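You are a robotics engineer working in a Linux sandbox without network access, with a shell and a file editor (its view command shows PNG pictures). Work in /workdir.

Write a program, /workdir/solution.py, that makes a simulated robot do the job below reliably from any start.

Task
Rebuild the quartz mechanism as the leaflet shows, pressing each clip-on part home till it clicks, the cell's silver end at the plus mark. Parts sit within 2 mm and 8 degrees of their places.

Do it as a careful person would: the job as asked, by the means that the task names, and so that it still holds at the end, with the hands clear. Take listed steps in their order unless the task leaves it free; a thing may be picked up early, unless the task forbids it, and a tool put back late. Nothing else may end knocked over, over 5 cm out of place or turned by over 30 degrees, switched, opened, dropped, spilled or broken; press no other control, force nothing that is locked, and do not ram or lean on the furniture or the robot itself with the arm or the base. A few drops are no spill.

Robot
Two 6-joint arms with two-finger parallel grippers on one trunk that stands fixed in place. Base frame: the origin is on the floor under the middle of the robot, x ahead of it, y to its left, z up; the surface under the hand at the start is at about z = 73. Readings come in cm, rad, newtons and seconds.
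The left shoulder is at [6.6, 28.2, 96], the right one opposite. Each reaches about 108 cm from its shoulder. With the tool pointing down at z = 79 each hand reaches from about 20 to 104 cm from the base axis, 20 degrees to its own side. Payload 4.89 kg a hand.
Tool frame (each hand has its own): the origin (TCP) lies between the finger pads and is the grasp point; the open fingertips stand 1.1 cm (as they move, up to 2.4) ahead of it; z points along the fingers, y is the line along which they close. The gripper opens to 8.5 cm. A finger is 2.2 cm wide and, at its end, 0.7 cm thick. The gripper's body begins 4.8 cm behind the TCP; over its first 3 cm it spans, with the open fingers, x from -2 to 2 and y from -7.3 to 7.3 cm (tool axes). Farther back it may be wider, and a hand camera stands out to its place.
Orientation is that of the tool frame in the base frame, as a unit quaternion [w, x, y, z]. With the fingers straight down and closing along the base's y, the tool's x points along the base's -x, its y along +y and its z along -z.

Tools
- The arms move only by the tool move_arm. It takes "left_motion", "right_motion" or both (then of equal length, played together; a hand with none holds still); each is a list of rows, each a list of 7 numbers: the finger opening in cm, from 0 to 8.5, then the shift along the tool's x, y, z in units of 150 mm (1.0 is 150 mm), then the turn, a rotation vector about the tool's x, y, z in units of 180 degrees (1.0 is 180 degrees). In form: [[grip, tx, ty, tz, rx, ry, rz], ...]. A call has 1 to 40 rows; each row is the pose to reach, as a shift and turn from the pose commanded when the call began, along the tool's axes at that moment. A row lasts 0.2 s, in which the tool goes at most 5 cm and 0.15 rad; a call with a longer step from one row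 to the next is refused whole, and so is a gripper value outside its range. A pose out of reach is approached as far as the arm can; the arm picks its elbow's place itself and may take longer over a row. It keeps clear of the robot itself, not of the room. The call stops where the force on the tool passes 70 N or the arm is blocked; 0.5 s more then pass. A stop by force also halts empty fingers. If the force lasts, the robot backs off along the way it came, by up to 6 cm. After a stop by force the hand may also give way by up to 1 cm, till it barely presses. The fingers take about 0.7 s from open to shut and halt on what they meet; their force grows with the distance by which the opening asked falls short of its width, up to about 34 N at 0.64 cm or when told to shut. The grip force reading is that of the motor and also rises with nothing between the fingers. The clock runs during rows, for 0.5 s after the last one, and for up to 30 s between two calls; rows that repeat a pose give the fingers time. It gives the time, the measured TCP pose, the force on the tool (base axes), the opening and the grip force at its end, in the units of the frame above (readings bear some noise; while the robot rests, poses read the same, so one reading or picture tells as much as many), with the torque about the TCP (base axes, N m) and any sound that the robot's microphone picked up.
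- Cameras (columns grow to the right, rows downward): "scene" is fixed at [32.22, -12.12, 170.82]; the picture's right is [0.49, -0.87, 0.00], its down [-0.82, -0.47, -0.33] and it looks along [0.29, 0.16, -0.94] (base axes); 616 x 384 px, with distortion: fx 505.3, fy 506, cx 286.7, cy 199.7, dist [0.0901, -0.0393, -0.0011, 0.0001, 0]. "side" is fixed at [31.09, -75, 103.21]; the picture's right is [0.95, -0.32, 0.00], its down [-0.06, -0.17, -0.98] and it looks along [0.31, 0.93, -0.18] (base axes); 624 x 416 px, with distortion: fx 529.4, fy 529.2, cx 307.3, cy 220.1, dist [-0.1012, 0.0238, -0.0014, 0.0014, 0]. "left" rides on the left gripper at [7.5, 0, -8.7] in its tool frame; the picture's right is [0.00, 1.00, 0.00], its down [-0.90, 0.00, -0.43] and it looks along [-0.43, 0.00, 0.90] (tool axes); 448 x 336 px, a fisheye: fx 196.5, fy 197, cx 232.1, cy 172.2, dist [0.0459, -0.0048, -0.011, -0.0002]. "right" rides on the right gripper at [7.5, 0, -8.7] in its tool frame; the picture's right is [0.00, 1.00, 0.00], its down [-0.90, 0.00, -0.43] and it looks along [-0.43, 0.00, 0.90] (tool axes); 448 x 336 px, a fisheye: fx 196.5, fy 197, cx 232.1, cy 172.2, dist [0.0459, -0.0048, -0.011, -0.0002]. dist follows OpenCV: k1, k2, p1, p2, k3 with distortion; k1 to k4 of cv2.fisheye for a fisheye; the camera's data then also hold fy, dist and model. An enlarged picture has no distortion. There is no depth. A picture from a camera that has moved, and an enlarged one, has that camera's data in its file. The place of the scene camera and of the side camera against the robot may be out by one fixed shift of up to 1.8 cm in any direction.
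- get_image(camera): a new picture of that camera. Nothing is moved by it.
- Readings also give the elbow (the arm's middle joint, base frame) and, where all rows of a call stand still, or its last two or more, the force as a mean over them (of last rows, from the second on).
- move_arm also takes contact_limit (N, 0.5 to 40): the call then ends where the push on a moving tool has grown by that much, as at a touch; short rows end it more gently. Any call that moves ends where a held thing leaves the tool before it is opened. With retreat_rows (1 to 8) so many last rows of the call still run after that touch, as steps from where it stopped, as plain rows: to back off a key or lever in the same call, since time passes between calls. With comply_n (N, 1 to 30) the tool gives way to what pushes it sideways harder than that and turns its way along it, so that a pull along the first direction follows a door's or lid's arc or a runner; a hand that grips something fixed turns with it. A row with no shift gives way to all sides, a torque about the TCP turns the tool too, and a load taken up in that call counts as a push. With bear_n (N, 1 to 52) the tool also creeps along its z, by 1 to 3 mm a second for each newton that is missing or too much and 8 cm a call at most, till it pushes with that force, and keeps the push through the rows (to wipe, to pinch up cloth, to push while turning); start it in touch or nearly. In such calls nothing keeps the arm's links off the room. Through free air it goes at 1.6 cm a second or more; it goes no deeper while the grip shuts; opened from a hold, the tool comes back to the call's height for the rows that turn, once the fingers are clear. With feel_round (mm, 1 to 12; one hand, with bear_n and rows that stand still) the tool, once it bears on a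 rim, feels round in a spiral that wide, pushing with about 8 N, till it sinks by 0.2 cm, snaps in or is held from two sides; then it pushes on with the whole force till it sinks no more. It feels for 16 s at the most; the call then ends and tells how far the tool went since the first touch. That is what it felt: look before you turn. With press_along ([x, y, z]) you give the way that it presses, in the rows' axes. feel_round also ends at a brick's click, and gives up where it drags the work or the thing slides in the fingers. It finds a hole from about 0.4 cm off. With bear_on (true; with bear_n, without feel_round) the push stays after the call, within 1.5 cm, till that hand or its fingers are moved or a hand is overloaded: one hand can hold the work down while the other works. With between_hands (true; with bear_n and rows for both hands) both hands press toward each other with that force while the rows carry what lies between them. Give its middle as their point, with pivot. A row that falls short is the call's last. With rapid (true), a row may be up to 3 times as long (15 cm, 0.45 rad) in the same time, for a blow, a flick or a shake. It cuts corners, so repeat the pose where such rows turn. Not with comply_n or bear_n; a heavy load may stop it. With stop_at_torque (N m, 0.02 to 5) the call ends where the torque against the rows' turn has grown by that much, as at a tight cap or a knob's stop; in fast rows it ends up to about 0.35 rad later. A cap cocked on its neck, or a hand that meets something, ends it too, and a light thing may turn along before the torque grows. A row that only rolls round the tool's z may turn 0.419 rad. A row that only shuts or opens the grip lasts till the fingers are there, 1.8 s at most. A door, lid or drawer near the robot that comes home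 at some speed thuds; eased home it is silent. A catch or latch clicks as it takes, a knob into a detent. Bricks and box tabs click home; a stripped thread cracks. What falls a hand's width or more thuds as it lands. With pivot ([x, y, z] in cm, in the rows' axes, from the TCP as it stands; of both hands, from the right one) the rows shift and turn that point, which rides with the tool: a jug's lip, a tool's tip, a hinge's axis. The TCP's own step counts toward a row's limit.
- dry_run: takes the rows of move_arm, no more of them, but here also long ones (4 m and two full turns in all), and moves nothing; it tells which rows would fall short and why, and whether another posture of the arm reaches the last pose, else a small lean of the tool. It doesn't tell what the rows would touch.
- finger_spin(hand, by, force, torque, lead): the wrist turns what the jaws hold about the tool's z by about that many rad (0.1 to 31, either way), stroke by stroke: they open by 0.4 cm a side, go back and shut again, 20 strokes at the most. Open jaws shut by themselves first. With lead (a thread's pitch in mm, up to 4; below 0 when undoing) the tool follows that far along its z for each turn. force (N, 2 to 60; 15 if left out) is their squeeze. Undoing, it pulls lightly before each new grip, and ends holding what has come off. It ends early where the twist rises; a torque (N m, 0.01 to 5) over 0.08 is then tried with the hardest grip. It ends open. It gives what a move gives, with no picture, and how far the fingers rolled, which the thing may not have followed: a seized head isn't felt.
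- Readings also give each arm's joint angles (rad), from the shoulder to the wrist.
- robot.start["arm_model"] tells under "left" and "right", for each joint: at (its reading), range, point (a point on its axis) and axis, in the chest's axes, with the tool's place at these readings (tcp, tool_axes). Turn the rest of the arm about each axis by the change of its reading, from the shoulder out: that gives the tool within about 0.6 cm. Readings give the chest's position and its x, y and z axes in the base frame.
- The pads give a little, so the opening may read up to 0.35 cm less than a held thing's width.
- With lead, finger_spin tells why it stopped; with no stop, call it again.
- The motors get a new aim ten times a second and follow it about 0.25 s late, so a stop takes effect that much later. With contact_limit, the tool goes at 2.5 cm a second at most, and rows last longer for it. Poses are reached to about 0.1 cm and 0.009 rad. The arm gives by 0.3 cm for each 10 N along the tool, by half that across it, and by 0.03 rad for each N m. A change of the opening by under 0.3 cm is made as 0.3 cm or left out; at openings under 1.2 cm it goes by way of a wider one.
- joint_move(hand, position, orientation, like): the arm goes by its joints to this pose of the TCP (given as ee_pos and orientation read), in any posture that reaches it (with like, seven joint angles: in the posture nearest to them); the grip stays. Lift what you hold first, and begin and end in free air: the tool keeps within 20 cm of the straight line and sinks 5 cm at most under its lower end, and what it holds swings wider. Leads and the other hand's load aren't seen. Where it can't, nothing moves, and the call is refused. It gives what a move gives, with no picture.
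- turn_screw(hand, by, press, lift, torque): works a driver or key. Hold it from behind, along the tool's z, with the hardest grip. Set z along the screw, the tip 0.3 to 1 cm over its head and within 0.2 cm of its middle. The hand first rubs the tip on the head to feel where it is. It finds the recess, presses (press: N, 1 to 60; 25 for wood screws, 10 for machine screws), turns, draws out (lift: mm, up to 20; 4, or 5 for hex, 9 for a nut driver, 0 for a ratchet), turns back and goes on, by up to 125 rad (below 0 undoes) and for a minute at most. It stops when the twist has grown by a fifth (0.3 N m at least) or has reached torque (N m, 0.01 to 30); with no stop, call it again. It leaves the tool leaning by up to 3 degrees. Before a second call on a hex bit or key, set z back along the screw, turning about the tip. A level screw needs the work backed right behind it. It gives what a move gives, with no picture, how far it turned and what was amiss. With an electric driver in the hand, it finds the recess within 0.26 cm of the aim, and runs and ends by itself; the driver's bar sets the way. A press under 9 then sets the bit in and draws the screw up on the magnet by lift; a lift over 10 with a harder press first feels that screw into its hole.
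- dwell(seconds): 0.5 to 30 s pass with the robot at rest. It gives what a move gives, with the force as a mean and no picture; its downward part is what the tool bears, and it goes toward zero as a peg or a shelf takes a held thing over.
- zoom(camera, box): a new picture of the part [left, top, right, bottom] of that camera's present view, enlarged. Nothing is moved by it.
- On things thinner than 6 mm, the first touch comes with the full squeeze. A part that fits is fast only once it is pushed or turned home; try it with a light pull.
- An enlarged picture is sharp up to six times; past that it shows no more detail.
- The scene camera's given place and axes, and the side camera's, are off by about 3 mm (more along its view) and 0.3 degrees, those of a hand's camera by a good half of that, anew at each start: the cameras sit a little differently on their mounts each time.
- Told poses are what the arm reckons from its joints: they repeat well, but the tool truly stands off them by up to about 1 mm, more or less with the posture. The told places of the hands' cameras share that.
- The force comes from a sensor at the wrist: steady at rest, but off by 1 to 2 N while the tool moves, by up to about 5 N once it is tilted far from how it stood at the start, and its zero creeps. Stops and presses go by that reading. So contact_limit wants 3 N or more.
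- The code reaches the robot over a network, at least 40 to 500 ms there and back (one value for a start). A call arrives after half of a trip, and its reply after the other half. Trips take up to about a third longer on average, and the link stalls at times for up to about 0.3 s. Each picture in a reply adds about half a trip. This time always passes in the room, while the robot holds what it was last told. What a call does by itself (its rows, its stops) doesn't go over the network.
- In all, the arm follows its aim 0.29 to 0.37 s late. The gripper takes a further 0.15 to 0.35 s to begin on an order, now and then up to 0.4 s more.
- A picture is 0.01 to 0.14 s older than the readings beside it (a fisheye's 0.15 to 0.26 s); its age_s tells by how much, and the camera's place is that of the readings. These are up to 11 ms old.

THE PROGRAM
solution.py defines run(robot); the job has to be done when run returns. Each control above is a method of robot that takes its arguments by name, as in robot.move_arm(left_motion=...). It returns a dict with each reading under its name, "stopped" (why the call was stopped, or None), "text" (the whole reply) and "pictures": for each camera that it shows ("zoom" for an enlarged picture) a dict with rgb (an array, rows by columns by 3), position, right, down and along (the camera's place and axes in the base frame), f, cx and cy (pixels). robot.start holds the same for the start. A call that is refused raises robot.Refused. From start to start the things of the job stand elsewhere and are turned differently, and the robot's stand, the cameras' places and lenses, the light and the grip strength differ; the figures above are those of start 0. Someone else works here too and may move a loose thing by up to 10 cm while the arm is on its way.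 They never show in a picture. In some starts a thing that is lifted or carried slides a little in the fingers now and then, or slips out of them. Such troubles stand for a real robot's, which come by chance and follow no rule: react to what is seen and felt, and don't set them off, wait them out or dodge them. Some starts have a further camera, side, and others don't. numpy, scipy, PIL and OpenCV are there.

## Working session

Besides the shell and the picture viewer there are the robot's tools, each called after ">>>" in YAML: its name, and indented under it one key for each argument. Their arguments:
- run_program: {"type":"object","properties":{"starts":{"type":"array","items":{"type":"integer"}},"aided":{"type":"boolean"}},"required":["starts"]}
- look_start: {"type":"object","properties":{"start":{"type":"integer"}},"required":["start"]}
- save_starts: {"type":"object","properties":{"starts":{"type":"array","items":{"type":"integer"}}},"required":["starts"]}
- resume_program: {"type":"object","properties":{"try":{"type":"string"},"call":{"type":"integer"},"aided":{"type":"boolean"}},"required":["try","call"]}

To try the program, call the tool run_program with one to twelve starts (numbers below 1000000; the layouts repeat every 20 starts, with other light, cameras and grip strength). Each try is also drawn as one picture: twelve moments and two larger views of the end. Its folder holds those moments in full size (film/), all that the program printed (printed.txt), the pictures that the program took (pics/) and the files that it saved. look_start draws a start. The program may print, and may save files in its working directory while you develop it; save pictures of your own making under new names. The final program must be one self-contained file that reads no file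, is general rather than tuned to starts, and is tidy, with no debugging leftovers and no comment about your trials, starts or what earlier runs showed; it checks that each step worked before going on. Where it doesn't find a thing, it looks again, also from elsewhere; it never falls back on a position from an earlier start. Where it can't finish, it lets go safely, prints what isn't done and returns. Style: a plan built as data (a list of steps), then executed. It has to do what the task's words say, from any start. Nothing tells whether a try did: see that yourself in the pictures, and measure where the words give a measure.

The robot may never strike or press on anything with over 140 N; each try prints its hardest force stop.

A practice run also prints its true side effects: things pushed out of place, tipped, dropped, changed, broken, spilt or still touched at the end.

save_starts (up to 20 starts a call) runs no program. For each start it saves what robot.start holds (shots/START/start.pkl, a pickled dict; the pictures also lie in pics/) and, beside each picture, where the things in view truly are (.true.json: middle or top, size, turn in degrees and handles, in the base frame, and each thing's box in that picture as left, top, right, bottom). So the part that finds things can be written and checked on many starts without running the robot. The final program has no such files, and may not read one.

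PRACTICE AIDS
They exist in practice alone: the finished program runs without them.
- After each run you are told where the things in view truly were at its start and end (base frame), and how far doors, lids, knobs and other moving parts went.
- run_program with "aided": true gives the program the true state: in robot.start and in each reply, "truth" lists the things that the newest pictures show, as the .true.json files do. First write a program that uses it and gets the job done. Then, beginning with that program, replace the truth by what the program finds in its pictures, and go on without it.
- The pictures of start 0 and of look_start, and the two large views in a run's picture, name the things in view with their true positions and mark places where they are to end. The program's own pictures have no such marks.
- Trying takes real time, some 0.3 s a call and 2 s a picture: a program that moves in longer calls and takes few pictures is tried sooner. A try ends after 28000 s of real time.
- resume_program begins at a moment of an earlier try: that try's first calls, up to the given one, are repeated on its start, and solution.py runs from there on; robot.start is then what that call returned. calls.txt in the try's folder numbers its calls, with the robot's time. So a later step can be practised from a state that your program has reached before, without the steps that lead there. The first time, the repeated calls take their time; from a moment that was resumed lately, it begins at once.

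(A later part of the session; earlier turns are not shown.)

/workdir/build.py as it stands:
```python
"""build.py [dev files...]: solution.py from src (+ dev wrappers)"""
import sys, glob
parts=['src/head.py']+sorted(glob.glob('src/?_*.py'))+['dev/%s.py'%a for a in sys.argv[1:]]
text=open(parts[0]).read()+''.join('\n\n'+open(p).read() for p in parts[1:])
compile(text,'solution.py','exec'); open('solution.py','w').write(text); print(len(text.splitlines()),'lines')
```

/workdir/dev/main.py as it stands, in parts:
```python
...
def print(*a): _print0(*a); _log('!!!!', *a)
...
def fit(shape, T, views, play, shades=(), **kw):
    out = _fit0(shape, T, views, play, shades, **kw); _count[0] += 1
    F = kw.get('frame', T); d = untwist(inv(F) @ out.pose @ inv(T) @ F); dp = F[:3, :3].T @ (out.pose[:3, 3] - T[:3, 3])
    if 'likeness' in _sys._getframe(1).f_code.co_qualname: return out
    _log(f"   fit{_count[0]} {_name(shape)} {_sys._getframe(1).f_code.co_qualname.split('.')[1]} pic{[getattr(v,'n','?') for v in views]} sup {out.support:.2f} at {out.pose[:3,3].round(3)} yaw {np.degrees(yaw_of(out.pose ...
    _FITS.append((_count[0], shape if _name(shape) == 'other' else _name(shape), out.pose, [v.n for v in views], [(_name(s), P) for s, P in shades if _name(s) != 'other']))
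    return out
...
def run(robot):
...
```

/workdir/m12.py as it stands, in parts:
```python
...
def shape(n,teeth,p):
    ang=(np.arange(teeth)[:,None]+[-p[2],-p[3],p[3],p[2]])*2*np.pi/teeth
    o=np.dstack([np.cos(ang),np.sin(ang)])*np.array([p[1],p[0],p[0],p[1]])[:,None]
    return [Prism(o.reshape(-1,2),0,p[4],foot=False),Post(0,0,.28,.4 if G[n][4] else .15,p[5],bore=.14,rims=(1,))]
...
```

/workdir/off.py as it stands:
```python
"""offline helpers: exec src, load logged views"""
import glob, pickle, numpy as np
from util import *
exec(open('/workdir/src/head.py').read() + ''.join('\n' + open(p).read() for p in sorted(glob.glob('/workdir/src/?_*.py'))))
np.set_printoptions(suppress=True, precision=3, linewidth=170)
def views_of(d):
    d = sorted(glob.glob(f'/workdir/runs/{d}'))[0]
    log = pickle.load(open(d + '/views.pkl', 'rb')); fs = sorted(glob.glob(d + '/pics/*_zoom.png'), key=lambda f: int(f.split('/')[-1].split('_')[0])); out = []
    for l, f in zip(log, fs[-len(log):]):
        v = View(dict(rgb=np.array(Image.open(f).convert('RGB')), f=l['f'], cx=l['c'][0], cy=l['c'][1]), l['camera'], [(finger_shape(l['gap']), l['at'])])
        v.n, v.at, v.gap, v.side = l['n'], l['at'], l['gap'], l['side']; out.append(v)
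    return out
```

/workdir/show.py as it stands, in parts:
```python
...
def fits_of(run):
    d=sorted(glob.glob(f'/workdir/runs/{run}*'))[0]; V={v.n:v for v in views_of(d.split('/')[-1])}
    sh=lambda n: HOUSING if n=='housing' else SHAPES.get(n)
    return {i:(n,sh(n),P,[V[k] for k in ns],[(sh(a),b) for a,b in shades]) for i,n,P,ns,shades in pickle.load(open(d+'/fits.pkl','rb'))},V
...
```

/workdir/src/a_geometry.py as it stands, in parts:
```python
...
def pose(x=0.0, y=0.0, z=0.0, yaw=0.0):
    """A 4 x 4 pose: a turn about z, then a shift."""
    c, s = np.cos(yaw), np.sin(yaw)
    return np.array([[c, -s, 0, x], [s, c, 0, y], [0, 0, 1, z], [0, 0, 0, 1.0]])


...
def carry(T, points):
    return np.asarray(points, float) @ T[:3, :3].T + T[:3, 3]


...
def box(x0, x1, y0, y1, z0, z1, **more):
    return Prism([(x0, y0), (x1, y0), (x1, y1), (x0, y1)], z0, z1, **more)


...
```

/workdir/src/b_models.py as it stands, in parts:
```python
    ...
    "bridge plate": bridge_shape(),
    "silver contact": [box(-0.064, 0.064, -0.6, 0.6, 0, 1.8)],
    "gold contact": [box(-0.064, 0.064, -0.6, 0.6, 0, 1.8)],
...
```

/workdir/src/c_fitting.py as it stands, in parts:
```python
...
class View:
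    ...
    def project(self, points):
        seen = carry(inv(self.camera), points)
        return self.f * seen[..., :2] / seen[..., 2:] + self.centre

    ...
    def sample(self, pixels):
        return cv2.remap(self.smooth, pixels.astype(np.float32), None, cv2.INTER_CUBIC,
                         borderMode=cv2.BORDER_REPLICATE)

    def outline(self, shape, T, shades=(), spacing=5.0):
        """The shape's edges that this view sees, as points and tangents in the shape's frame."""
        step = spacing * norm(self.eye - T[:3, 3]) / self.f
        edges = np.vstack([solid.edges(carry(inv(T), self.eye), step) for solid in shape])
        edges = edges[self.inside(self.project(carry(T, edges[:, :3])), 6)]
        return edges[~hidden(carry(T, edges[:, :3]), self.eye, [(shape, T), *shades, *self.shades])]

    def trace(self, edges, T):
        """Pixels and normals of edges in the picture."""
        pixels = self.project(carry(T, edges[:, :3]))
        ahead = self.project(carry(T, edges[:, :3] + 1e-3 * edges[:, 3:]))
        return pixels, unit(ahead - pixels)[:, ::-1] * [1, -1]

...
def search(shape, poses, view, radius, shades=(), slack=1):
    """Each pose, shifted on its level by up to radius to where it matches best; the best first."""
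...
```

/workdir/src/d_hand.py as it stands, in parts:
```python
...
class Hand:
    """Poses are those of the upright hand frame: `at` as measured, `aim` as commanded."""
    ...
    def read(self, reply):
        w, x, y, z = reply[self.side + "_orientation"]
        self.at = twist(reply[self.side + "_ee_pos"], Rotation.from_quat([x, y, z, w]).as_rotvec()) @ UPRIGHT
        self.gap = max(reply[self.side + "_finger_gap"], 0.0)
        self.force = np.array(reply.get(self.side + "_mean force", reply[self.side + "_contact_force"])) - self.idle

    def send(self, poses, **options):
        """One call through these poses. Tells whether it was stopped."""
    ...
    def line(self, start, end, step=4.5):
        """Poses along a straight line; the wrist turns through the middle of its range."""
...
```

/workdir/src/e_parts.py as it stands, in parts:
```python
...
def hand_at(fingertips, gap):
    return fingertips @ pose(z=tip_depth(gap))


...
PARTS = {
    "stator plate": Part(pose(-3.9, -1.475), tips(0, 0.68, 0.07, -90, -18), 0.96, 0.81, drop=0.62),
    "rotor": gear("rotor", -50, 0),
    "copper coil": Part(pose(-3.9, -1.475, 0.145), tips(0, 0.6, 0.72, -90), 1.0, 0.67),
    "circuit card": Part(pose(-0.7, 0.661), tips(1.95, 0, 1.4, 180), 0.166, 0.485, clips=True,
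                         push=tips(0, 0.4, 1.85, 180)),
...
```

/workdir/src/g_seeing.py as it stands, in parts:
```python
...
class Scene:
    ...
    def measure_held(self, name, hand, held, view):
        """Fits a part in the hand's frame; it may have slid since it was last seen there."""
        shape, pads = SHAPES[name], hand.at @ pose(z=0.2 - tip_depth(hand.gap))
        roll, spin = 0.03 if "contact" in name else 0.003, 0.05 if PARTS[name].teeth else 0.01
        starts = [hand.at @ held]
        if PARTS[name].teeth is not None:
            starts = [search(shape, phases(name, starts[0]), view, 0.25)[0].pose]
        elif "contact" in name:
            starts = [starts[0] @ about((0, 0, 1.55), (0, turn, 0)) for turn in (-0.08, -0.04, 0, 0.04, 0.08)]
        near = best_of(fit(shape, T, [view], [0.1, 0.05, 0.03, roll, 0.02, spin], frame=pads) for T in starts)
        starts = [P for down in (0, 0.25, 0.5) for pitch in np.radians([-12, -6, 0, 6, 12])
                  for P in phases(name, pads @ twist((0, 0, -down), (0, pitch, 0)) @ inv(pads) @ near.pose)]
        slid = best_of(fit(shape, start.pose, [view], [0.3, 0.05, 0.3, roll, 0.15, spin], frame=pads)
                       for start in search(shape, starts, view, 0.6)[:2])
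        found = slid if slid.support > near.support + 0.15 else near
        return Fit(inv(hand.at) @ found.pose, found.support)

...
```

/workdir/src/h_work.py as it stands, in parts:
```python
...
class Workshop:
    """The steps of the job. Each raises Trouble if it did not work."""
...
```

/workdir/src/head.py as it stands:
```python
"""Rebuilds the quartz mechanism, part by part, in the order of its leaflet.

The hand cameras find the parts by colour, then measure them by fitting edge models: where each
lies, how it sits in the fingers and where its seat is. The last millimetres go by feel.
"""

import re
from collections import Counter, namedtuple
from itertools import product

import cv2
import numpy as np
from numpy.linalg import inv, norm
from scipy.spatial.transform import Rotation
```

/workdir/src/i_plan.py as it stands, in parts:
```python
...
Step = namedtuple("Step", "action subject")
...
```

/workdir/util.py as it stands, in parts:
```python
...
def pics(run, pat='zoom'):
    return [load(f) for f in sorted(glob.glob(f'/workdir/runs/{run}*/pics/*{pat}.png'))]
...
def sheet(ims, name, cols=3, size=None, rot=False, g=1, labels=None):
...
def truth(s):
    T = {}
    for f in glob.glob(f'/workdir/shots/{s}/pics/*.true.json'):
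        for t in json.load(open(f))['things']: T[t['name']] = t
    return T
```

View /workdir/v/a.png

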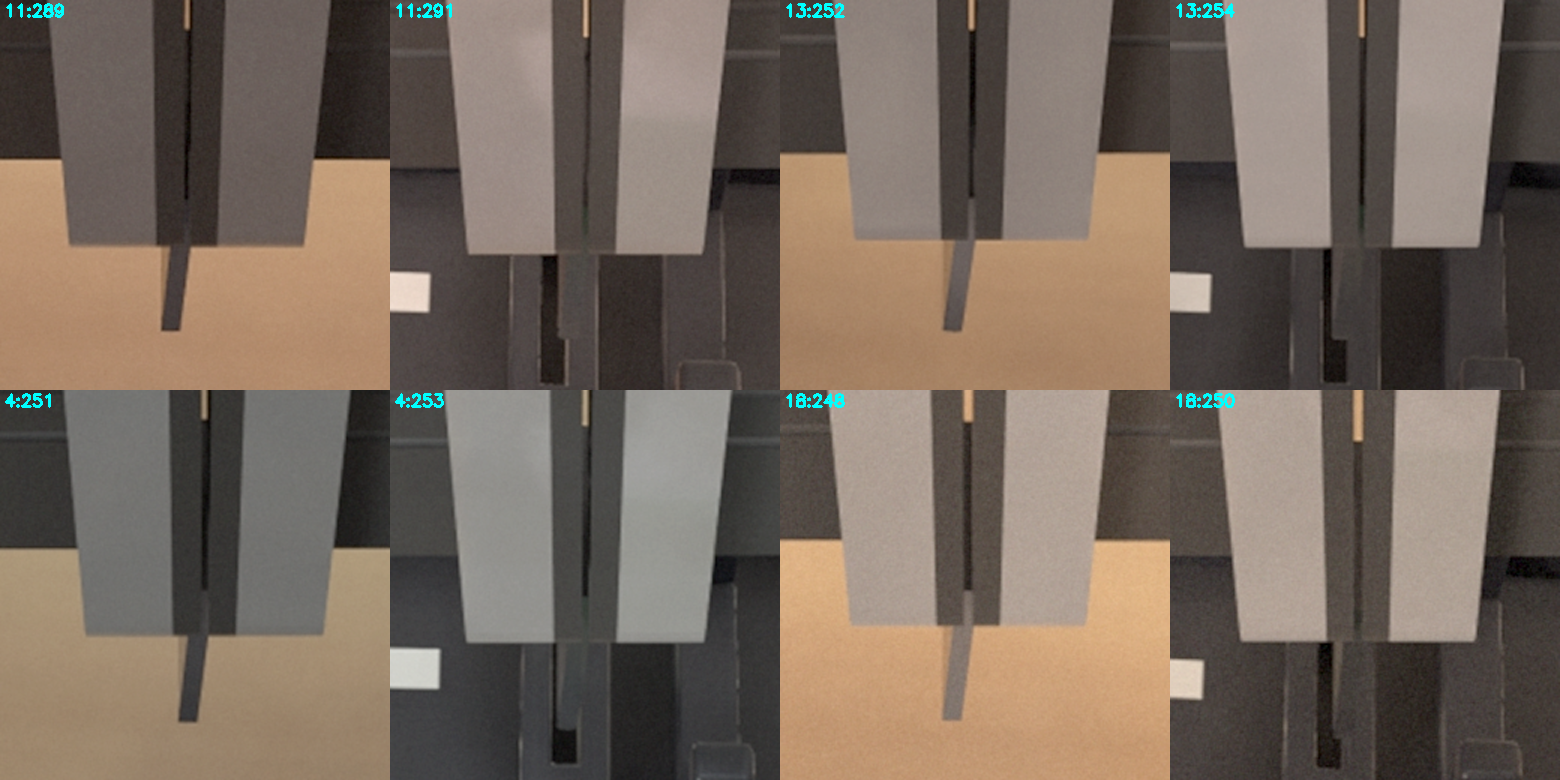

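```bash
cd /workdir && grep -E "pic\[(252)\]" runs/027_start13/log.txt | cut -c1-170;  grep -E "pic\[(276)\]" runs/027_start16/log.txt | cut -c1-170; cat > crop.py <<'EOF'
"""crop.py RUN_start fit ids: enlarged overlays"""
import sys
from show import *
ims=[];lab=[]
for a in sys.argv[1:]:
    if '_' in a: F,V=fits_of(a); run=a; continue
    n,s,P,vs,shades=F[int(a)]; v=vs[-1]; E=v.outline(s,P,shades,4); px=v.trace(E,P)[0]
    c=((px.min(0)+px.max(0))/2).astype(int); h=int(max(60,(px.max(0)-px.min(0)).max()*.65)); k=520/(2*h)
    im=np.pad((255*(v.rgb/255.)**.7).astype(np.uint8),((h,h),(h,h),(0,0)))[c[1]:c[1]+2*h,c[0]:c[0]+2*h]
    im=cv2.resize(im,(520,520),interpolation=cv2.INTER_CUBIC)
    for p in (px-c+h+.5)*k-.5: cv2.circle(im,tuple(np.round(p).astype(int)),1,(0,255,0),-1)
    ims.append(im[::-1,::-1]); lab.append(run[9:]+':'+a)
sheet(ims,'a',min(3,len(ims)),520,labels=lab)
EOF
```

```text
   fit163 silver contact measure_held pic[252] sup 0.09 at [74.406  4.214 79.473] yaw -90.4 d [-0.01  0.04  0.  ] r [0.6 0.  0. ]
   fit164 silver contact measure_held pic[252] sup 0.64 at [74.417  4.364 79.463] yaw -90.5 d [-0.02 -0.05  0.  ] r [-1.3  0.1 -0. ]
   fit165 silver contact measure_held pic[252] sup 0.68 at [74.41   4.37  79.463] yaw -90.5 d [-0.02  0.01 -0.  ] r [ 0.6 -0.  -0. ]
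   fit166 silver contact measure_held pic[252] sup 0.47 at [74.404  4.394 79.468] yaw -90.6 d [-0.01  0.05 -0.  ] r [ 0.6 -0.1 -0.1]
   fit167 silver contact measure_held pic[252] sup 0.36 at [74.406  4.484 79.471] yaw -90.6 d [-0.01  0.02  0.  ] r [-0.  -0.  -0.1]
   fit168 silver contact measure_held pic[252] sup 0.91 at [74.58   4.348 79.405] yaw -90.2 d [-0.    0.01 -0.04] r [ 0.7 -1.  -0.1]
   fit169 silver contact measure_held pic[252] sup 0.94 at [74.687  4.328 79.187] yaw -90.3 d [ 0.02  0.01 -0.01] r [ 0.4 -3.2 -0.1]
   fit175 gold contact measure_held pic[276] sup 0.30 at [79.362 -2.145 79.437] yaw -90.1 d [-0.02  0.01  0.  ] r [ 0.3  0.  -0. ]
   fit176 gold contact measure_held pic[276] sup 0.51 at [79.357 -2.021 79.432] yaw -90.2 d [-0.01 -0.05 -0.  ] r [-1.3 -0.1 -0.1]
   fit177 gold contact measure_held pic[276] sup 0.61 at [79.363 -1.996 79.43 ] yaw -90.1 d [-0.02 -0.02 -0.  ] r [-0.9 -0.   0. ]
   fit178 gold contact measure_held pic[276] sup 0.67 at [79.365 -1.98  79.429] yaw -90.0 d [-0.02  0.03  0.  ] r [ 0.  -0.   0.1]
   fit179 gold contact measure_held pic[276] sup 0.37 at [79.363 -1.849 79.437] yaw -90.2 d [-0.02 -0.04  0.  ] r [-0.2 -0.  -0.1]
   fit180 gold contact measure_held pic[276] sup 0.92 at [79.666 -1.974 79.188] yaw -90.6 d [0.02 0.   0.03] r [0.1 0.8 0. ]
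   fit181 gold contact measure_held pic[276] sup 0.89 at [79.547 -1.985 79.411] yaw -90.6 d [ 0. -0. -0.] r [0.  1.1 0. ]
```

```bash
cd /workdir && python3 crop.py 027_start13 165 168 169 027_start16 178 181 180
```

```text
(no output)
```

View /workdir/v/a.png

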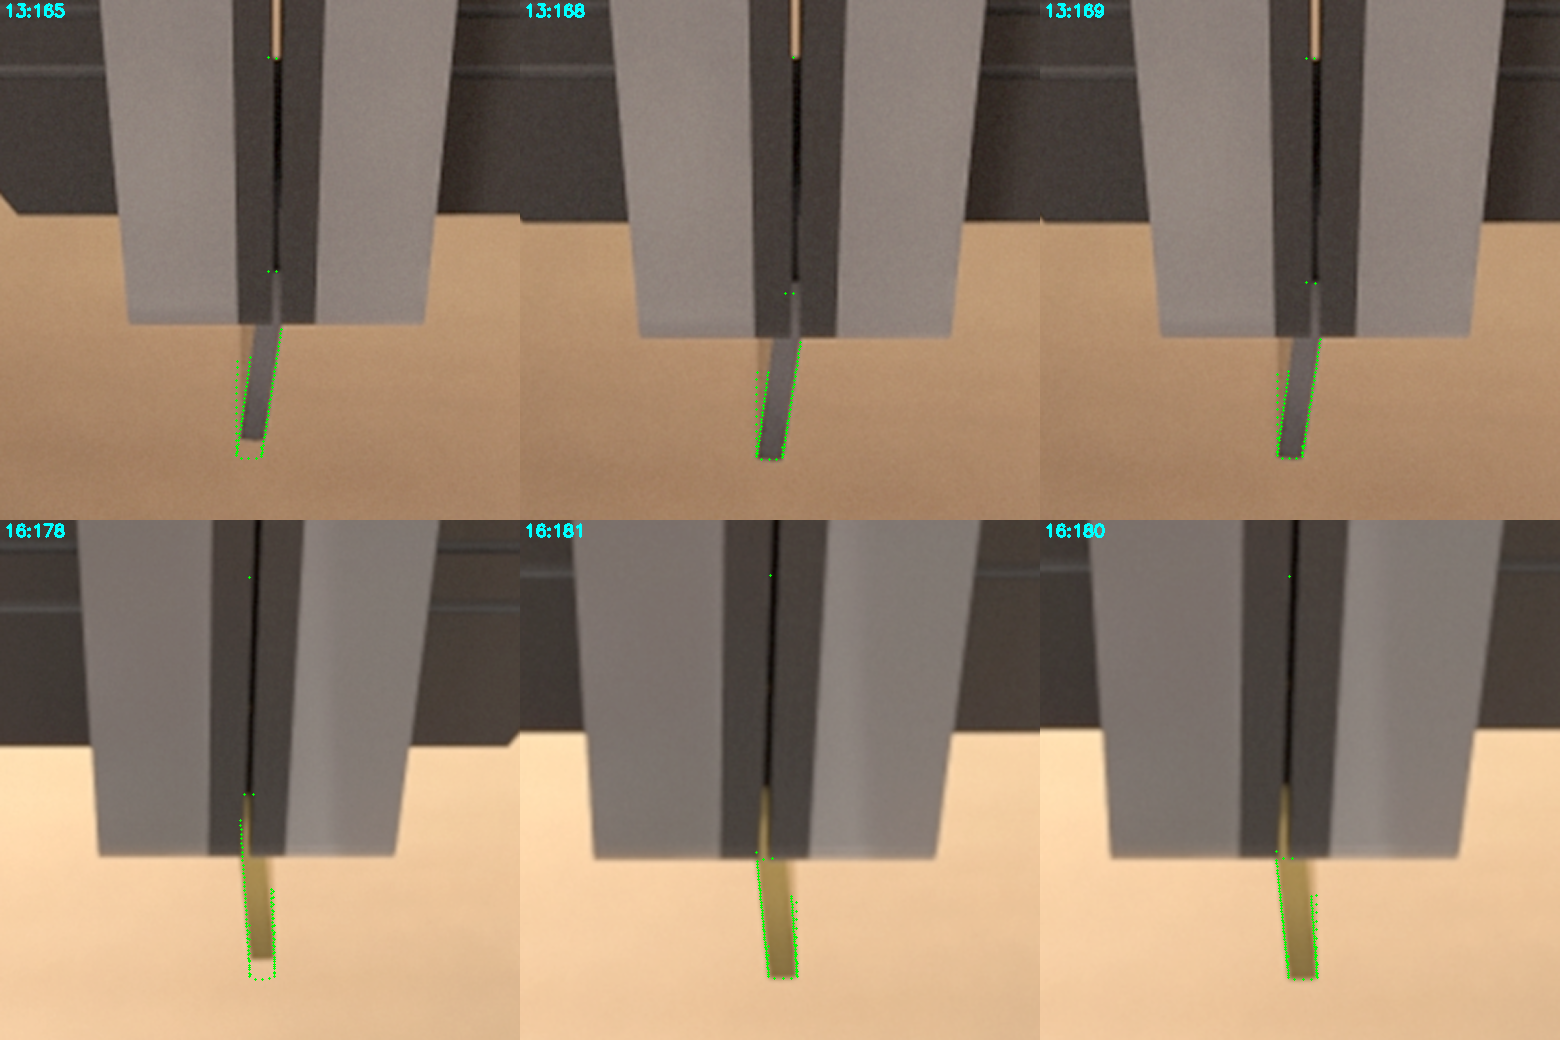

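```bash
cd /workdir && cat > m23.py <<'EOF'
from off import *
import re,sys,collections
D=collections.defaultdict(list)
for f in glob.glob(f'runs/{sys.argv[1]}*/log.txt'):
    first=None
    for l in open(f):
        m=re.match(r'== (\w+) (.*) c\d+',l)
        if m: act,name=m[1],m[2]
        m=re.match(r'\s+TRUE .*inhand \[(.*?)\] seen \[(.*?)\]',l)
        if m: D[name].append(np.array((m[1]+' '+m[2]).split(),float))
T=truth(0)
for n,v in D.items():
    v=np.array(v); p=PARTS[n]; nom=carry(inv(hand_at(p.grip,p.width))@p.hang,(0,0,T[n]['size'][2]/2))
    d=v[:,:3]-v[:,3:]
    print(f'{n:15s}',len(v),T[n]['size'],'nom',nom.round(2),'true',np.median(v[:,:3],0).round(2),'true-seen',np.median(d,0).round(2),'sd',(1.48*np.median(abs(d-np.median(d,0)),0)).round(2))
EOF
python3 m23.py 027
```

```text
stator plate    20 [2.4, 3.8, 0.2] nom [ 0.66 -0.   -2.66] true [ 0.6   0.74 -2.64] true-seen [-0.04  0.72  0.03] sd [0.04 0.03 0.04]
rotor           18 [0.9, 0.9, 1.9] nom [ 0.    0.   -2.92] true [ 0.03  0.02 -2.92] true-seen [0.02 0.01 0.  ] sd [0.04 0.07 0.04]
copper coil     18 [1.0, 3.8, 1.2] nom [ 0.6 -0.  -2.6] true [ 0.56  0.03 -2.54] true-seen [-0.04  0.02  0.02] sd [0.04 0.02 0.04]
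circuit card    18 [3.8, 0.5, 1.9] nom [ 1.95  0.   -2.91] true [ 1.94  0.16 -2.91] true-seen [0.01 0.16 0.  ] sd [0.05 0.04 0.03]
white gear      16 [2.3, 2.3, 1.6] nom [ 0.    0.   -2.78] true [-0.02  0.01 -2.78] true-seen [-0.05  0.02  0.03] sd [0.06 0.04 0.04]
yellow gear     16 [2.7, 2.7, 1.4] nom [ 0.    0.   -2.66] true [ 0.    0.   -2.57] true-seen [0.   0.01 0.08] sd [0.03 0.07 0.01]
blue gear       16 [2.5, 2.5, 1.1] nom [ 0.    0.   -2.59] true [ 0.01  0.02 -2.52] true-seen [-0.02  0.01  0.09] sd [0.04 0.07 0.04]
green gear      16 [1.5, 1.5, 0.9] nom [ 0.    0.   -2.47] true [-0.06  0.06 -2.42] true-seen [-0.02  0.06  0.07] sd [0.05 0.04 0.03]
red gear        16 [2.9, 2.9, 0.9] nom [ 0.    0.   -2.47] true [ 0.02  0.01 -2.38] true-seen [-0.03  0.02  0.1 ] sd [0.07 0.04 0.02]
bridge plate    16 [7.6, 4.7, 0.3] nom [-1.2  -0.6  -1.08] true [-1.2   0.02 -1.02] true-seen [0.03 0.62 0.09] sd [0.04 0.04 0.04]
silver contact  36 [0.2, 1.2, 1.8] nom [ 0.3  -0.06 -2.91] true [ 0.31 -0.02 -2.88] true-seen [0.15 0.01 0.29] sd [0.2  0.07 0.48]
gold contact    22 [0.2, 1.2, 1.8] nom [ 0.3   0.06 -2.91] true [ 0.36  0.02 -2.84] true-seen [ 0.11 -0.04  0.29] sd [0.18 0.04 0.44]
smoky cover     10 [10.1, 5.9, 2.2] nom [ 0.    0.   -1.97] true [-0.04 -0.   -2.06] true-seen [-0.04 -0.   -0.06] sd [0.03 0.03 0.05]
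hanger plate    10 [3.0, 3.0, 0.2] nom [ 0.8 -0.  -1.9] true [-0.2   0.02 -1.9 ] true-seen [-1.01  0.02  0.03] sd [0.04 0.03 0.01]
setting wheel   10 [1.5, 1.5, 1.2] nom [ 0.    0.   -2.28] true [-0.03  0.   -2.29] true-seen [-0.01  0.02  0.  ] sd [0.05 0.05 0.04]
red cell        10 [5.0, 1.4, 1.4] nom [ 0.    0.   -2.18] true [-0.06  0.01 -2.18] true-seen [-0.06  0.    0.01] sd [0.1  0.02 0.02]
```

```bash
cd /workdir && cat > m24.py <<'EOF'
from show import *
import re
def first_exams(run,name):
    F,V=fits_of(run); L=open(f'/workdir/runs/{run}/log.txt').read().split('== examine '+name)
    if len(L)<2: return
    m=re.search(r'HELD .* pic (\d+)\n(?:\s+TRUE .*inhand \[(.*?)\])?',L[1]); f=re.search(r'fit(\d+) ',L[1])
    if m: return V[int(m[1])], F[int(f[1])+2][2], m[2]
if __name__=='__main__':
  ims=[];lab=[]
  for s in (4,11,13,14,16,17,18,19):
    for name in ('silver contact','gold contact'):
        r=first_exams(f'027_start{s}',name)
        if not r: continue
        v,P,t=r; h=inv(v.at)@P
        # rectified picture of the front face: rows = z along the front edge
        zs=np.arange(2.2,-.5,-.005); xs=np.arange(-.3,.3,.005)
        pts=np.dstack([np.tile(xs,(len(zs),1)),np.full((len(zs),len(xs)),-.6),np.tile(zs[:,None],(1,len(xs)))])
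        im=v.sample(v.project(carry(P,pts))); im=(255*(im.clip(0,255)/255.)**.7).astype(np.uint8)
        for z in (0,1.8): im[int((2.2-z)/.005),:15]=(0,255,0); im[int((2.2-z)/.005),-15:]=(0,255,0)
        ims.append(im); lab.append(f'{s}{name[0]}'); print(s,name,v.gap,h[:3,3].round(2),t)
  sheet(ims,'a',len(ims),(120,540),labels=lab)
EOF
python3 m24.py
```

```text
4 silver contact 0.14 [ 0.29 -0.11 -3.81]  0.25 -0.02 -2.87
4 gold contact 0.14 [ 0.25  0.12 -3.76]  0.25 -0.05 -2.88
11 silver contact 0.12 [ 0.24 -0.13 -3.82]  0.14 -0.04 -2.9 
13 silver contact 0.11 [ 0.28 -0.12 -3.83]  0.2  -0.07 -2.9 
14 silver contact 0.12 [ 0.25 -0.12 -3.81]  0.31 -0.08 -2.9 
14 gold contact 0.12 [ 0.33  0.13 -3.85]  0.36  0.04 -3.  
16 silver contact 0.12 [ 0.2  -0.11 -3.83]  0.21  0.03 -2.93
16 gold contact 0.12 [ 0.25  0.12 -3.81]  0.11  0.05 -2.84
17 silver contact 0.12 [ 0.23 -0.11 -3.82]  0.3  -0.07 -2.95
17 gold contact 0.12 [ 0.25  0.13 -3.78]  0.32  0.02 -2.86
18 silver contact 0.12 [ 0.23 -0.13 -3.79]  0.28 -0.05 -2.97
18 gold contact 0.16 [ 0.24  0.11 -3.78]  0.34  0.06 -2.86
19 silver contact 0.15 [ 0.3  -0.13 -3.84]  0.31  0.02 -2.93
19 gold contact 0.15 [ 0.3   0.17 -3.82]  0.26  0.09 -2.93
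```

View /workdir/v/a.png

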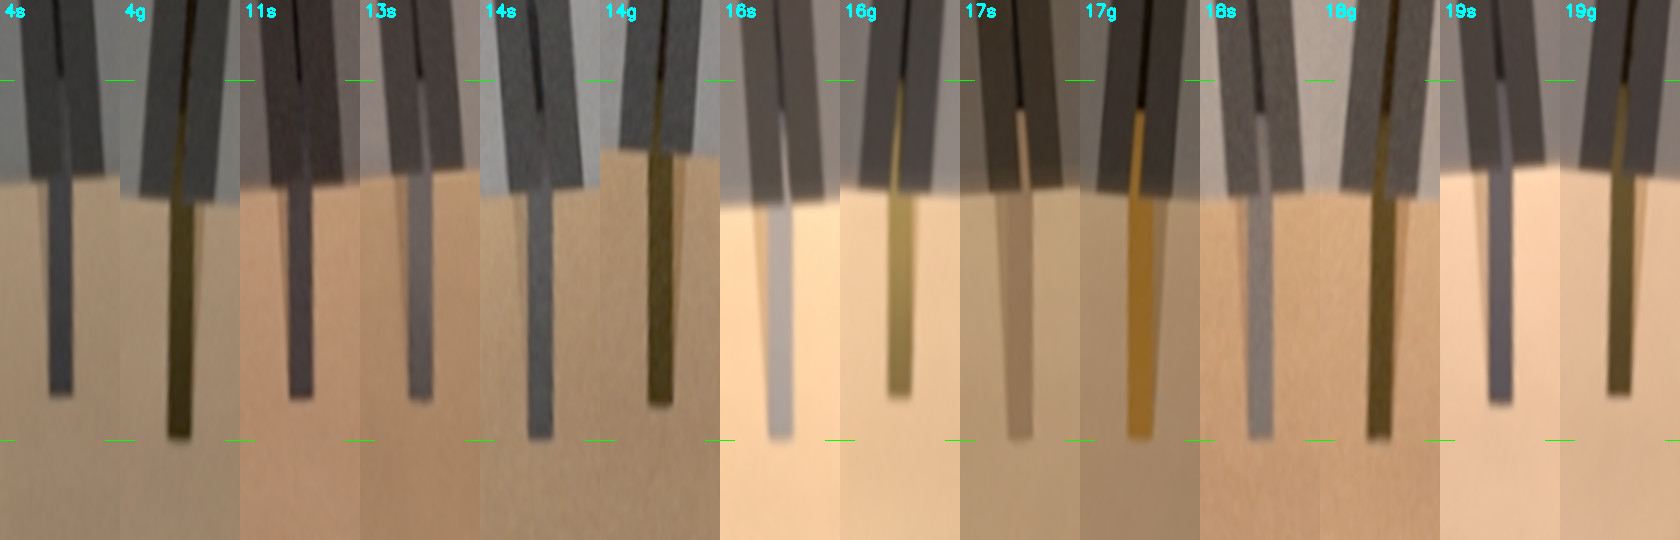

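```bash
cd /workdir && cat > m25.py <<'EOF'
from off import *
T=truth(0); ims=[];lab=[]
for run in ('003','004','005','016','017','018','019'):
    for c in pics(run):
        R=np.array([c['right'],c['down'],c['along']])
        for n in ('silver contact','gold contact'):
          for p in (np.array(T[n]['centre']),):
            q=R@(p-c['position']); u=c['f']*q[:2]/q[2]+(c['cx'],c['cy']); s=c['f']/q[2]
            side=abs(((p-c['position'])/norm(p-c['position']))@[np.cos(np.radians(T[n]['yaw'])),np.sin(np.radians(T[n]['yaw'])),0])
            if q[2]>0 and s>30 and side>.3 and (u>30).all() and (u<np.array(c['rgb'].shape[1::-1])-30).all():
                h=int(1.6*s); im=np.pad(c['rgb'],((h,h),(h,h),(0,0)))[int(u[1]):int(u[1])+2*h,int(u[0]):int(u[0])+2*h]
                ims.append((side*s,im[::-1,::-1],f'{run} {c["file"].split("/")[-1][:3]} {side:.2f}'))
ims=sorted(ims,key=lambda a:-a[0])[:8]; print(len(ims))
sheet([a[1] for a in ims],'a',4,390,g=.7,labels=[a[2] for a in ims])
EOF
python3 m25.py
```

```text
8
```

View /workdir/v/a.png

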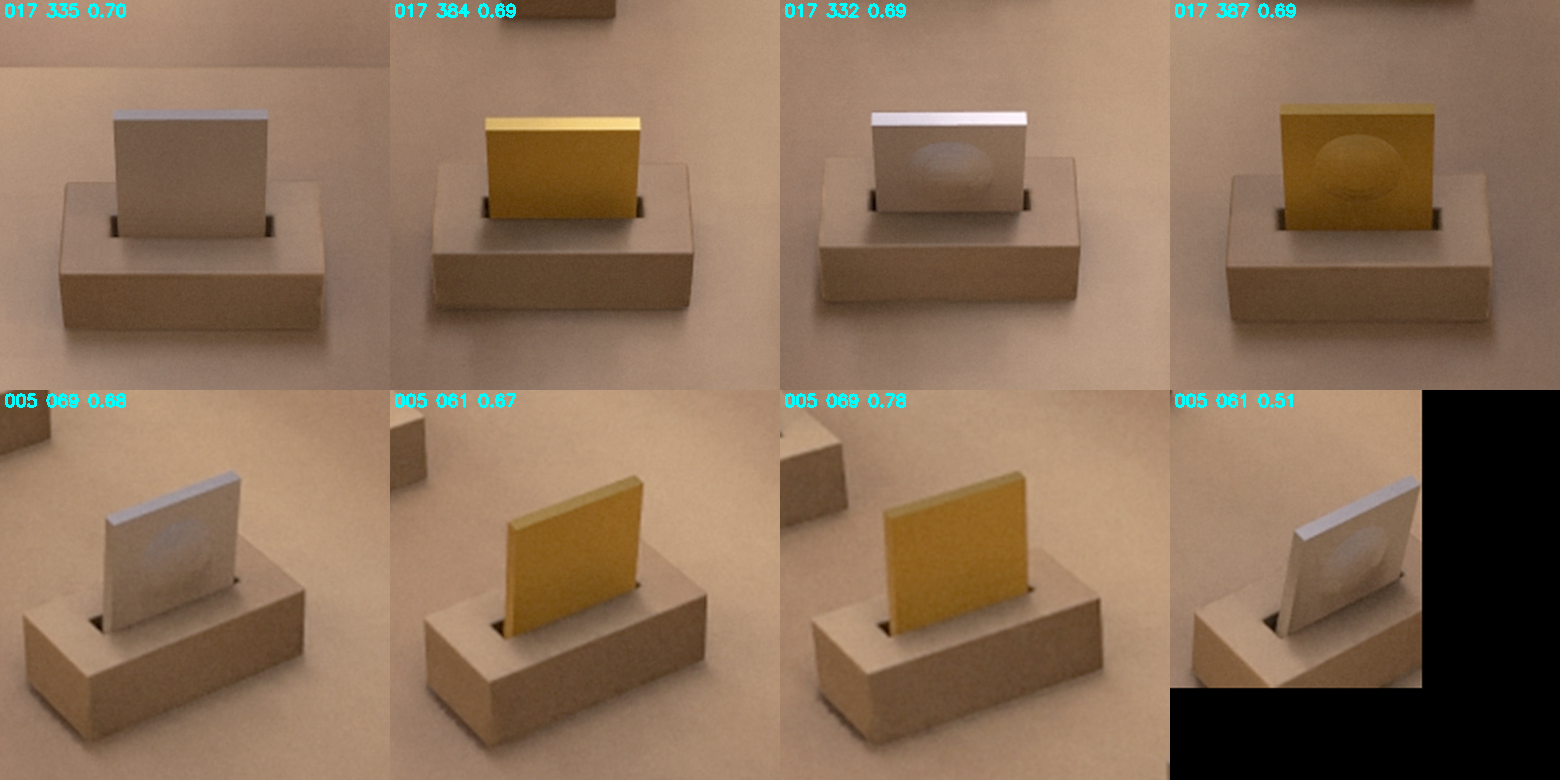

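```bash
cd /workdir && python3 - <<'EOF'
def sub(p,old,new,cnt=1):
    s=open(p).read(); assert s.count(old)>=1,(p,old); open(p,'w').write(s.replace(old,new) if cnt==0 else s.replace(old,new,cnt))
sub('src/b_models.py','box(-0.064, 0.064, -0.6, 0.6, 0, 1.8)','box(-0.064, 0.064, -0.6, 0.6, 0.18, 1.8)',0)
sub('src/g_seeing.py','[0.3, 0.05, 0.3, roll, 0.15, spin], frame=pads)','[0.3, 0.05, 0.3, roll, 0.15, spin], prior=near.pose, frame=pads)')
EOF
awk '/== take blue/{n++} n>=1' runs/027_start17/log.txt | grep -v "   f" | cut -c1-190 | head -16; awk '/== take white/{n++} n==1' runs/027_start17/log.txt | cut -c1-170 | head -20; grep -E "LIKELIEST (white|blue|green)" runs/027_start17/log.txt; sed -n 200,208p runs/027_start17/calls.txt | cut -c1-200
cat > dev/t7.py <<'EOF'

def run(robot):
    h = Hand(robot, 'left'); h.grip = 0
    def log(tag): print(tag, h.at[:3,3].round(2), h.gap)
    log('start')
    for k in range(4):
        h.send([h.aim]*10); log('still')
    h.send(h.line(h.aim, pose(z=3) @ h.aim, .5)); log('up')
    for k in range(6):
        s = h.send(h.line(h.aim, pose(1, -2) @ h.aim, .5)); log('slow %s' % s)
        if s: return
    for k in (1, -1, 1, -1):
        s = h.send(h.line(h.aim, pose(0, 12*k) @ h.aim, 4.5)); log('fast %s' % s)
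        if s: return
EOF
python3 build.py t7
```

```text
== take blue gear c198 t287
 c199 t290 l n12 g3.00  -> [46.31, 14.71, 80.56] gap 3.04 F [0.7, 0.04, -0.35] 
 c201 t292 l n1 g1.56  -> [46.44, 14.6, 80.57] gap 1.51 F [-0.5, 0.5, 0.0] 
 c202 t294 l n3 g1.56  -> [46.47, 14.59, 79.24] gap 1.51 F [0.59, 0.13, -0.08] 
 c203 t295 l n3 g1.56 con4.0 -> [46.45, 14.67, 78.0] gap 1.51 F [0.0, -0.1, 0.0] 
 c204 t296 l n2 g0.00  -> [46.42, 14.64, 78.01] gap 0.53 F [-0.09, -0.02, -0.28] 
 c205 t298 l n3 g0.00  -> [46.48, 14.65, 80.48] gap 0.53 F [0.6, 0.1, 0.0] 
== examine blue gear c205 t298
   HOME [52.657 -8.225 78.392]
 c206 t300 l n10 g0.00  -> [50.01, 8.02, 83.44] gap 0.0 F [0.5, 0.0, 0.1] stopped in row 5 (left hand): the held thing left the tool
!!!! examine (blue gear): the left arm was stopped on its way
== recover blue gear c206 t300
 c207 t301 l n2 g0.65  -> [50.01, 8.0, 83.46] gap 0.6 F [0.07, 0.25, -0.31] 
 c208 t302 l n4 g0.65  -> [50.03, 7.96, 84.43] gap 0.6 F [0.1, 0.0, -0.6] 
== take blue gear c208 t302
 c209 t305 l n8 g3.00  -> [46.41, 14.61, 80.61] gap 3.0 F [0.56, 0.04, -0.61] 
== take white gear c118 t170
 c119 t174 r n12 g8.50  -> [42.0, -41.93, 103.0] gap 8.52 F [0.1, 0.2, -0.8] 
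 c120 t177 l n14 g3.00  -> [60.98, 14.08, 80.69] gap 3.04 F [0.36, 0.08, -0.66] 
   fit91 white gear measure pic[121] sup 0.95 at [61.163 14.107 72.965] yaw 5.4 d [ 0.02 -0.01 -0.03] r [ 0. -0. -0.]
   fit92 white gear measure pic[121] sup 0.96 at [61.163 14.107 72.965] yaw 5.4 d [ 0.02 -0.   -0.04] r [ 0.  -0.   1.8]
   fit93 white gear measure pic[121] sup 0.96 at [61.163 14.107 72.965] yaw 5.4 d [ 0.02 -0.   -0.04] r [ 0.  -0.  -1.8]
 c122 t179 l n1 g1.56  -> [61.16, 14.05, 80.72] gap 1.51 F [-0.6, 0.0, -0.6] 
 c123 t181 l n7 g1.56 con4.0 -> [61.18, 14.04, 77.92] gap 1.51 F [0.1, -0.1, 0.8] 
 c124 t182 l n3 g1.56  -> [61.18, 14.04, 77.93] gap 1.51 F [-0.06, -0.11, 0.77] 
 c125 t184 l n3 g1.56  -> [61.17, 14.16, 77.81] gap 1.51 F [0.01, -0.35, 0.44] 
 c126 t185 l n3 g1.56 con4.0 -> [61.16, 14.12, 76.56] gap 1.51 F [0.1, -0.5, 0.0] 
 c127 t186 l n2 g0.00  -> [61.16, 14.12, 76.57] gap 0.0 F [0.06, -0.51, 0.05] 
!!!! take (white gear): the fingers missed the white gear
== recover white gear c127 t186
 c128 t188 l n2 g0.65  -> [61.16, 14.12, 76.57] gap 0.6 F [0.06, -0.52, 0.03] 
 c129 t190 l n7 g0.65  -> [61.15, 14.11, 83.38] gap 0.6 F [0.1, -0.2, -0.3] 
   LIKELIEST white gear 0.69 [61.  14.2 73. ]
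   LIKELIEST white gear 0.69 [62.8 19.2 73. ]
   LIKELIEST blue gear 0.51 [47.3 13.2 74. ]
   LIKELIEST green gear 0.47 [41.2  7.5 74. ]
200 290.6 s zoom
201 292.3 s move_arm
202 293.6 s move_arm
203 294.8 s move_arm
204 296.5 s move_arm
205 297.8 s move_arm
206 299.5 s move_arm
207 301.0 s move_arm
208 302.5 s move_arm
1456 lines
```

>>> resume_program:
  try: "027_start17"
  call: 205
  aided: true

```text
start 17: the program crashed; ended at 298 s after 0 calls; force stops 0; side effects: q third is still touched; picture: runs/028_start17/film.png
truly, at the start (base frame, cm): stator plate middle [56.0, -30.6, 75.0], turned -90.0 degrees; copper coil middle [49.6, -20.4, 75.5], turned -90.0 degrees; rotor middle [32.8, -3.9, 73.9], turned -74.0 degrees; white gear middle [61.3, 14.0, 73.8], turned 153.0 degrees; yellow gear middle [38.9, 21.5, 73.7], turned 131.0 degrees; blue gear middle [46.6, 14.6, 75.5], turned -90.0 degrees; red gear middle [46.6, 3.6, 75.4], turned -90.0 degrees; green gear middle [41.0, 9.1, 75.4], turned -90.0 degrees; circuit card middle [49.4, -25.6, 74.9], turned -90.0 degrees; bridge plate middle [55.6, -22.8, 75.0], turned -90.0 degrees; gold contact middle [49.6, -31.3, 74.9], turned -90.0 degrees; silver contact middle [49.6, -35.5, 74.9], turned -90.0 degrees; smoky cover middle [38.2, -8.7, 74.1], turned -120.0 degrees; setting wheel middle [61.2, -20.2, 73.6], turned -121.0 degrees; hanger plate middle [55.7, -35.6, 75.0], turned -90.0 degrees; red cell middle [36.0, -26.9, 73.7], turned 28.0 degrees
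truly, at the end (base frame, cm): stator plate middle [52.6, -4.0, 74.6], turned -90.0 degrees; copper coil middle [52.6, -3.3, 75.2], turned -90.0 degrees; rotor middle [51.6, -4.5, 75.4], turned -74.0 degrees; white gear middle [52.8, -5.5, 75.6], turned 122.0 degrees; yellow gear middle [51.8, -6.9, 75.7], turned -178.0 degrees; blue gear middle [46.7, 14.6, 78.0], turned -79.0 degrees; red gear middle [46.6, 3.6, 75.4], turned -90.0 degrees; green gear middle [41.0, 9.1, 75.4], turned -90.0 degrees; circuit card middle [54.6, -6.5, 75.5], turned -90.0 degrees; bridge plate middle [55.6, -22.8, 75.0], turned -90.0 degrees; gold contact middle [49.6, -31.3, 74.9], turned -90.0 degrees; silver contact middle [49.6, -35.5, 74.9], turned -90.0 degrees; smoky cover middle [38.2, -8.7, 74.1], turned -120.0 degrees; setting wheel middle [61.2, -20.2, 73.6], turned -121.0 degrees; hanger plate middle [55.7, -35.6, 75.0], turned -90.0 degrees; red cell middle [36.0, -26.9, 73.7], turned 28.0 degrees
Traceback (most recent call last):
  File "solution.py", line 1445, in run
    h = Hand(robot, 'left'); h.grip = 0
  File "solution.py", line 539, in __init__
    self.lens = robot.start["pictures"][side]
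                ~~~~~~~~~~~~~~~~~~~~~~~^^^^^^
KeyError: 'left'
```

```bash
cd /workdir && python3 - <<'EOF'
s=open('dev/t7.py').read()
s=s.replace("h = Hand(robot, 'left'); h.grip = 0","h = Hand.__new__(Hand); h.robot, h.side, h.sign, h.idle, h.clicked, h.grip, h.pivot = robot, 'left', 1, np.zeros(3), False, 0, np.array([6.6, 28.2]); h.read(robot.start); h.aim = h.at")
open('dev/t7.py','w').write(s)
EOF
python3 build.py t7
```

```text
1456 lines
```

>>> resume_program:
  try: "027_start17"
  call: 205
  aided: true

```text
start 17: the program ran to its end; ended at 326 s after 15 calls; force stops 0; side effects: none; picture: runs/029_start17/film.png
truly, at the start (base frame, cm): stator plate middle [56.0, -30.6, 75.0], turned -90.0 degrees; copper coil middle [49.6, -20.4, 75.5], turned -90.0 degrees; rotor middle [32.8, -3.9, 73.9], turned -74.0 degrees; white gear middle [61.3, 14.0, 73.8], turned 153.0 degrees; yellow gear middle [38.9, 21.5, 73.7], turned 131.0 degrees; blue gear middle [46.6, 14.6, 75.5], turned -90.0 degrees; red gear middle [46.6, 3.6, 75.4], turned -90.0 degrees; green gear middle [41.0, 9.1, 75.4], turned -90.0 degrees; circuit card middle [49.4, -25.6, 74.9], turned -90.0 degrees; bridge plate middle [55.6, -22.8, 75.0], turned -90.0 degrees; gold contact middle [49.6, -31.3, 74.9], turned -90.0 degrees; silver contact middle [49.6, -35.5, 74.9], turned -90.0 degrees; smoky cover middle [38.2, -8.7, 74.1], turned -120.0 degrees; setting wheel middle [61.2, -20.2, 73.6], turned -121.0 degrees; hanger plate middle [55.7, -35.6, 75.0], turned -90.0 degrees; red cell middle [36.0, -26.9, 73.7], turned 28.0 degrees
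truly, at the end (base frame, cm): stator plate middle [52.6, -4.0, 74.6], turned -90.0 degrees; copper coil middle [52.6, -3.3, 75.2], turned -90.0 degrees; rotor middle [51.6, -4.5, 75.4], turned -74.0 degrees; white gear middle [52.8, -5.5, 75.6], turned 122.0 degrees; yellow gear middle [51.8, -6.9, 75.7], turned -178.0 degrees; blue gear middle [45.4, 11.4, 74.6], turned 101.0 degrees; red gear middle [46.6, 3.6, 75.4], turned -90.0 degrees; green gear middle [41.0, 9.1, 75.4], turned -90.0 degrees; circuit card middle [54.6, -6.5, 75.5], turned -90.0 degrees; bridge plate middle [55.6, -22.8, 75.0], turned -90.0 degrees; gold contact middle [49.6, -31.3, 74.9], turned -90.0 degrees; silver contact middle [49.6, -35.5, 74.9], turned -90.0 degrees; smoky cover middle [38.2, -8.7, 74.1], turned -120.0 degrees; setting wheel middle [61.2, -20.2, 73.6], turned -121.0 degrees; hanger plate middle [55.7, -35.6, 75.0], turned -90.0 degrees; red cell middle [36.0, -26.9, 73.7], turned 28.0 degrees
start [46.46 14.64 80.49] 0.53
still [46.43 14.64 80.48] 0.53
still [46.43 14.64 80.48] 0.53
still [46.43 14.64 80.48] 0.53
still [46.43 14.64 80.48] 0.53
up [46.43 14.66 83.44] 0.0
slow False [47.4  12.66 83.45] 0.0
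slow False [48.43 10.63 83.46] 0.0
slow False [49.37  8.69 83.45] 0.0
slow False [50.41  6.64 83.47] 0.0
slow False [51.4   4.67 83.46] 0.0
slow False [52.42  2.66 83.53] 0.0
fast False [52.41 14.72 83.49] 0.0
fast False [52.38  2.59 83.49] 0.0
fast False [52.4  14.69 83.48] 0.0
fast False [52.39  2.63 83.46] 0.0
```

```bash
cd /workdir
cat > dev/t8.py <<'EOF'

def make_plan():
    plan = [Step("check_cameras", "cameras"), Step("survey", "bench"), Step("locate_housing", "bench")]
    thin = ["stator plate", "circuit card", "bridge plate", "silver contact", "gold contact", "hanger plate"]
    for names in [thin] * 2 + [["copper coil", "setting wheel", "red cell", "smoky cover"]] * 2:
        for name in names: plan += [Step("take", name), Step("examine", name), Step("put_back", name)]
    return plan
def _run0(robot):
    shop = Workshop(robot); bad = set()
    def attempt(action, subject):
        try: getattr(shop, action)(subject); return True
        except (Trouble, robot.Refused) as t: print(action, subject, t); return False
    for action, subject in make_plan():
        if subject not in bad and not attempt(action, subject):
            attempt("recover", subject); attempt("put_back", subject); bad.add(subject)
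EOF
python3 build.py main t8
```

```text
1560 lines
```

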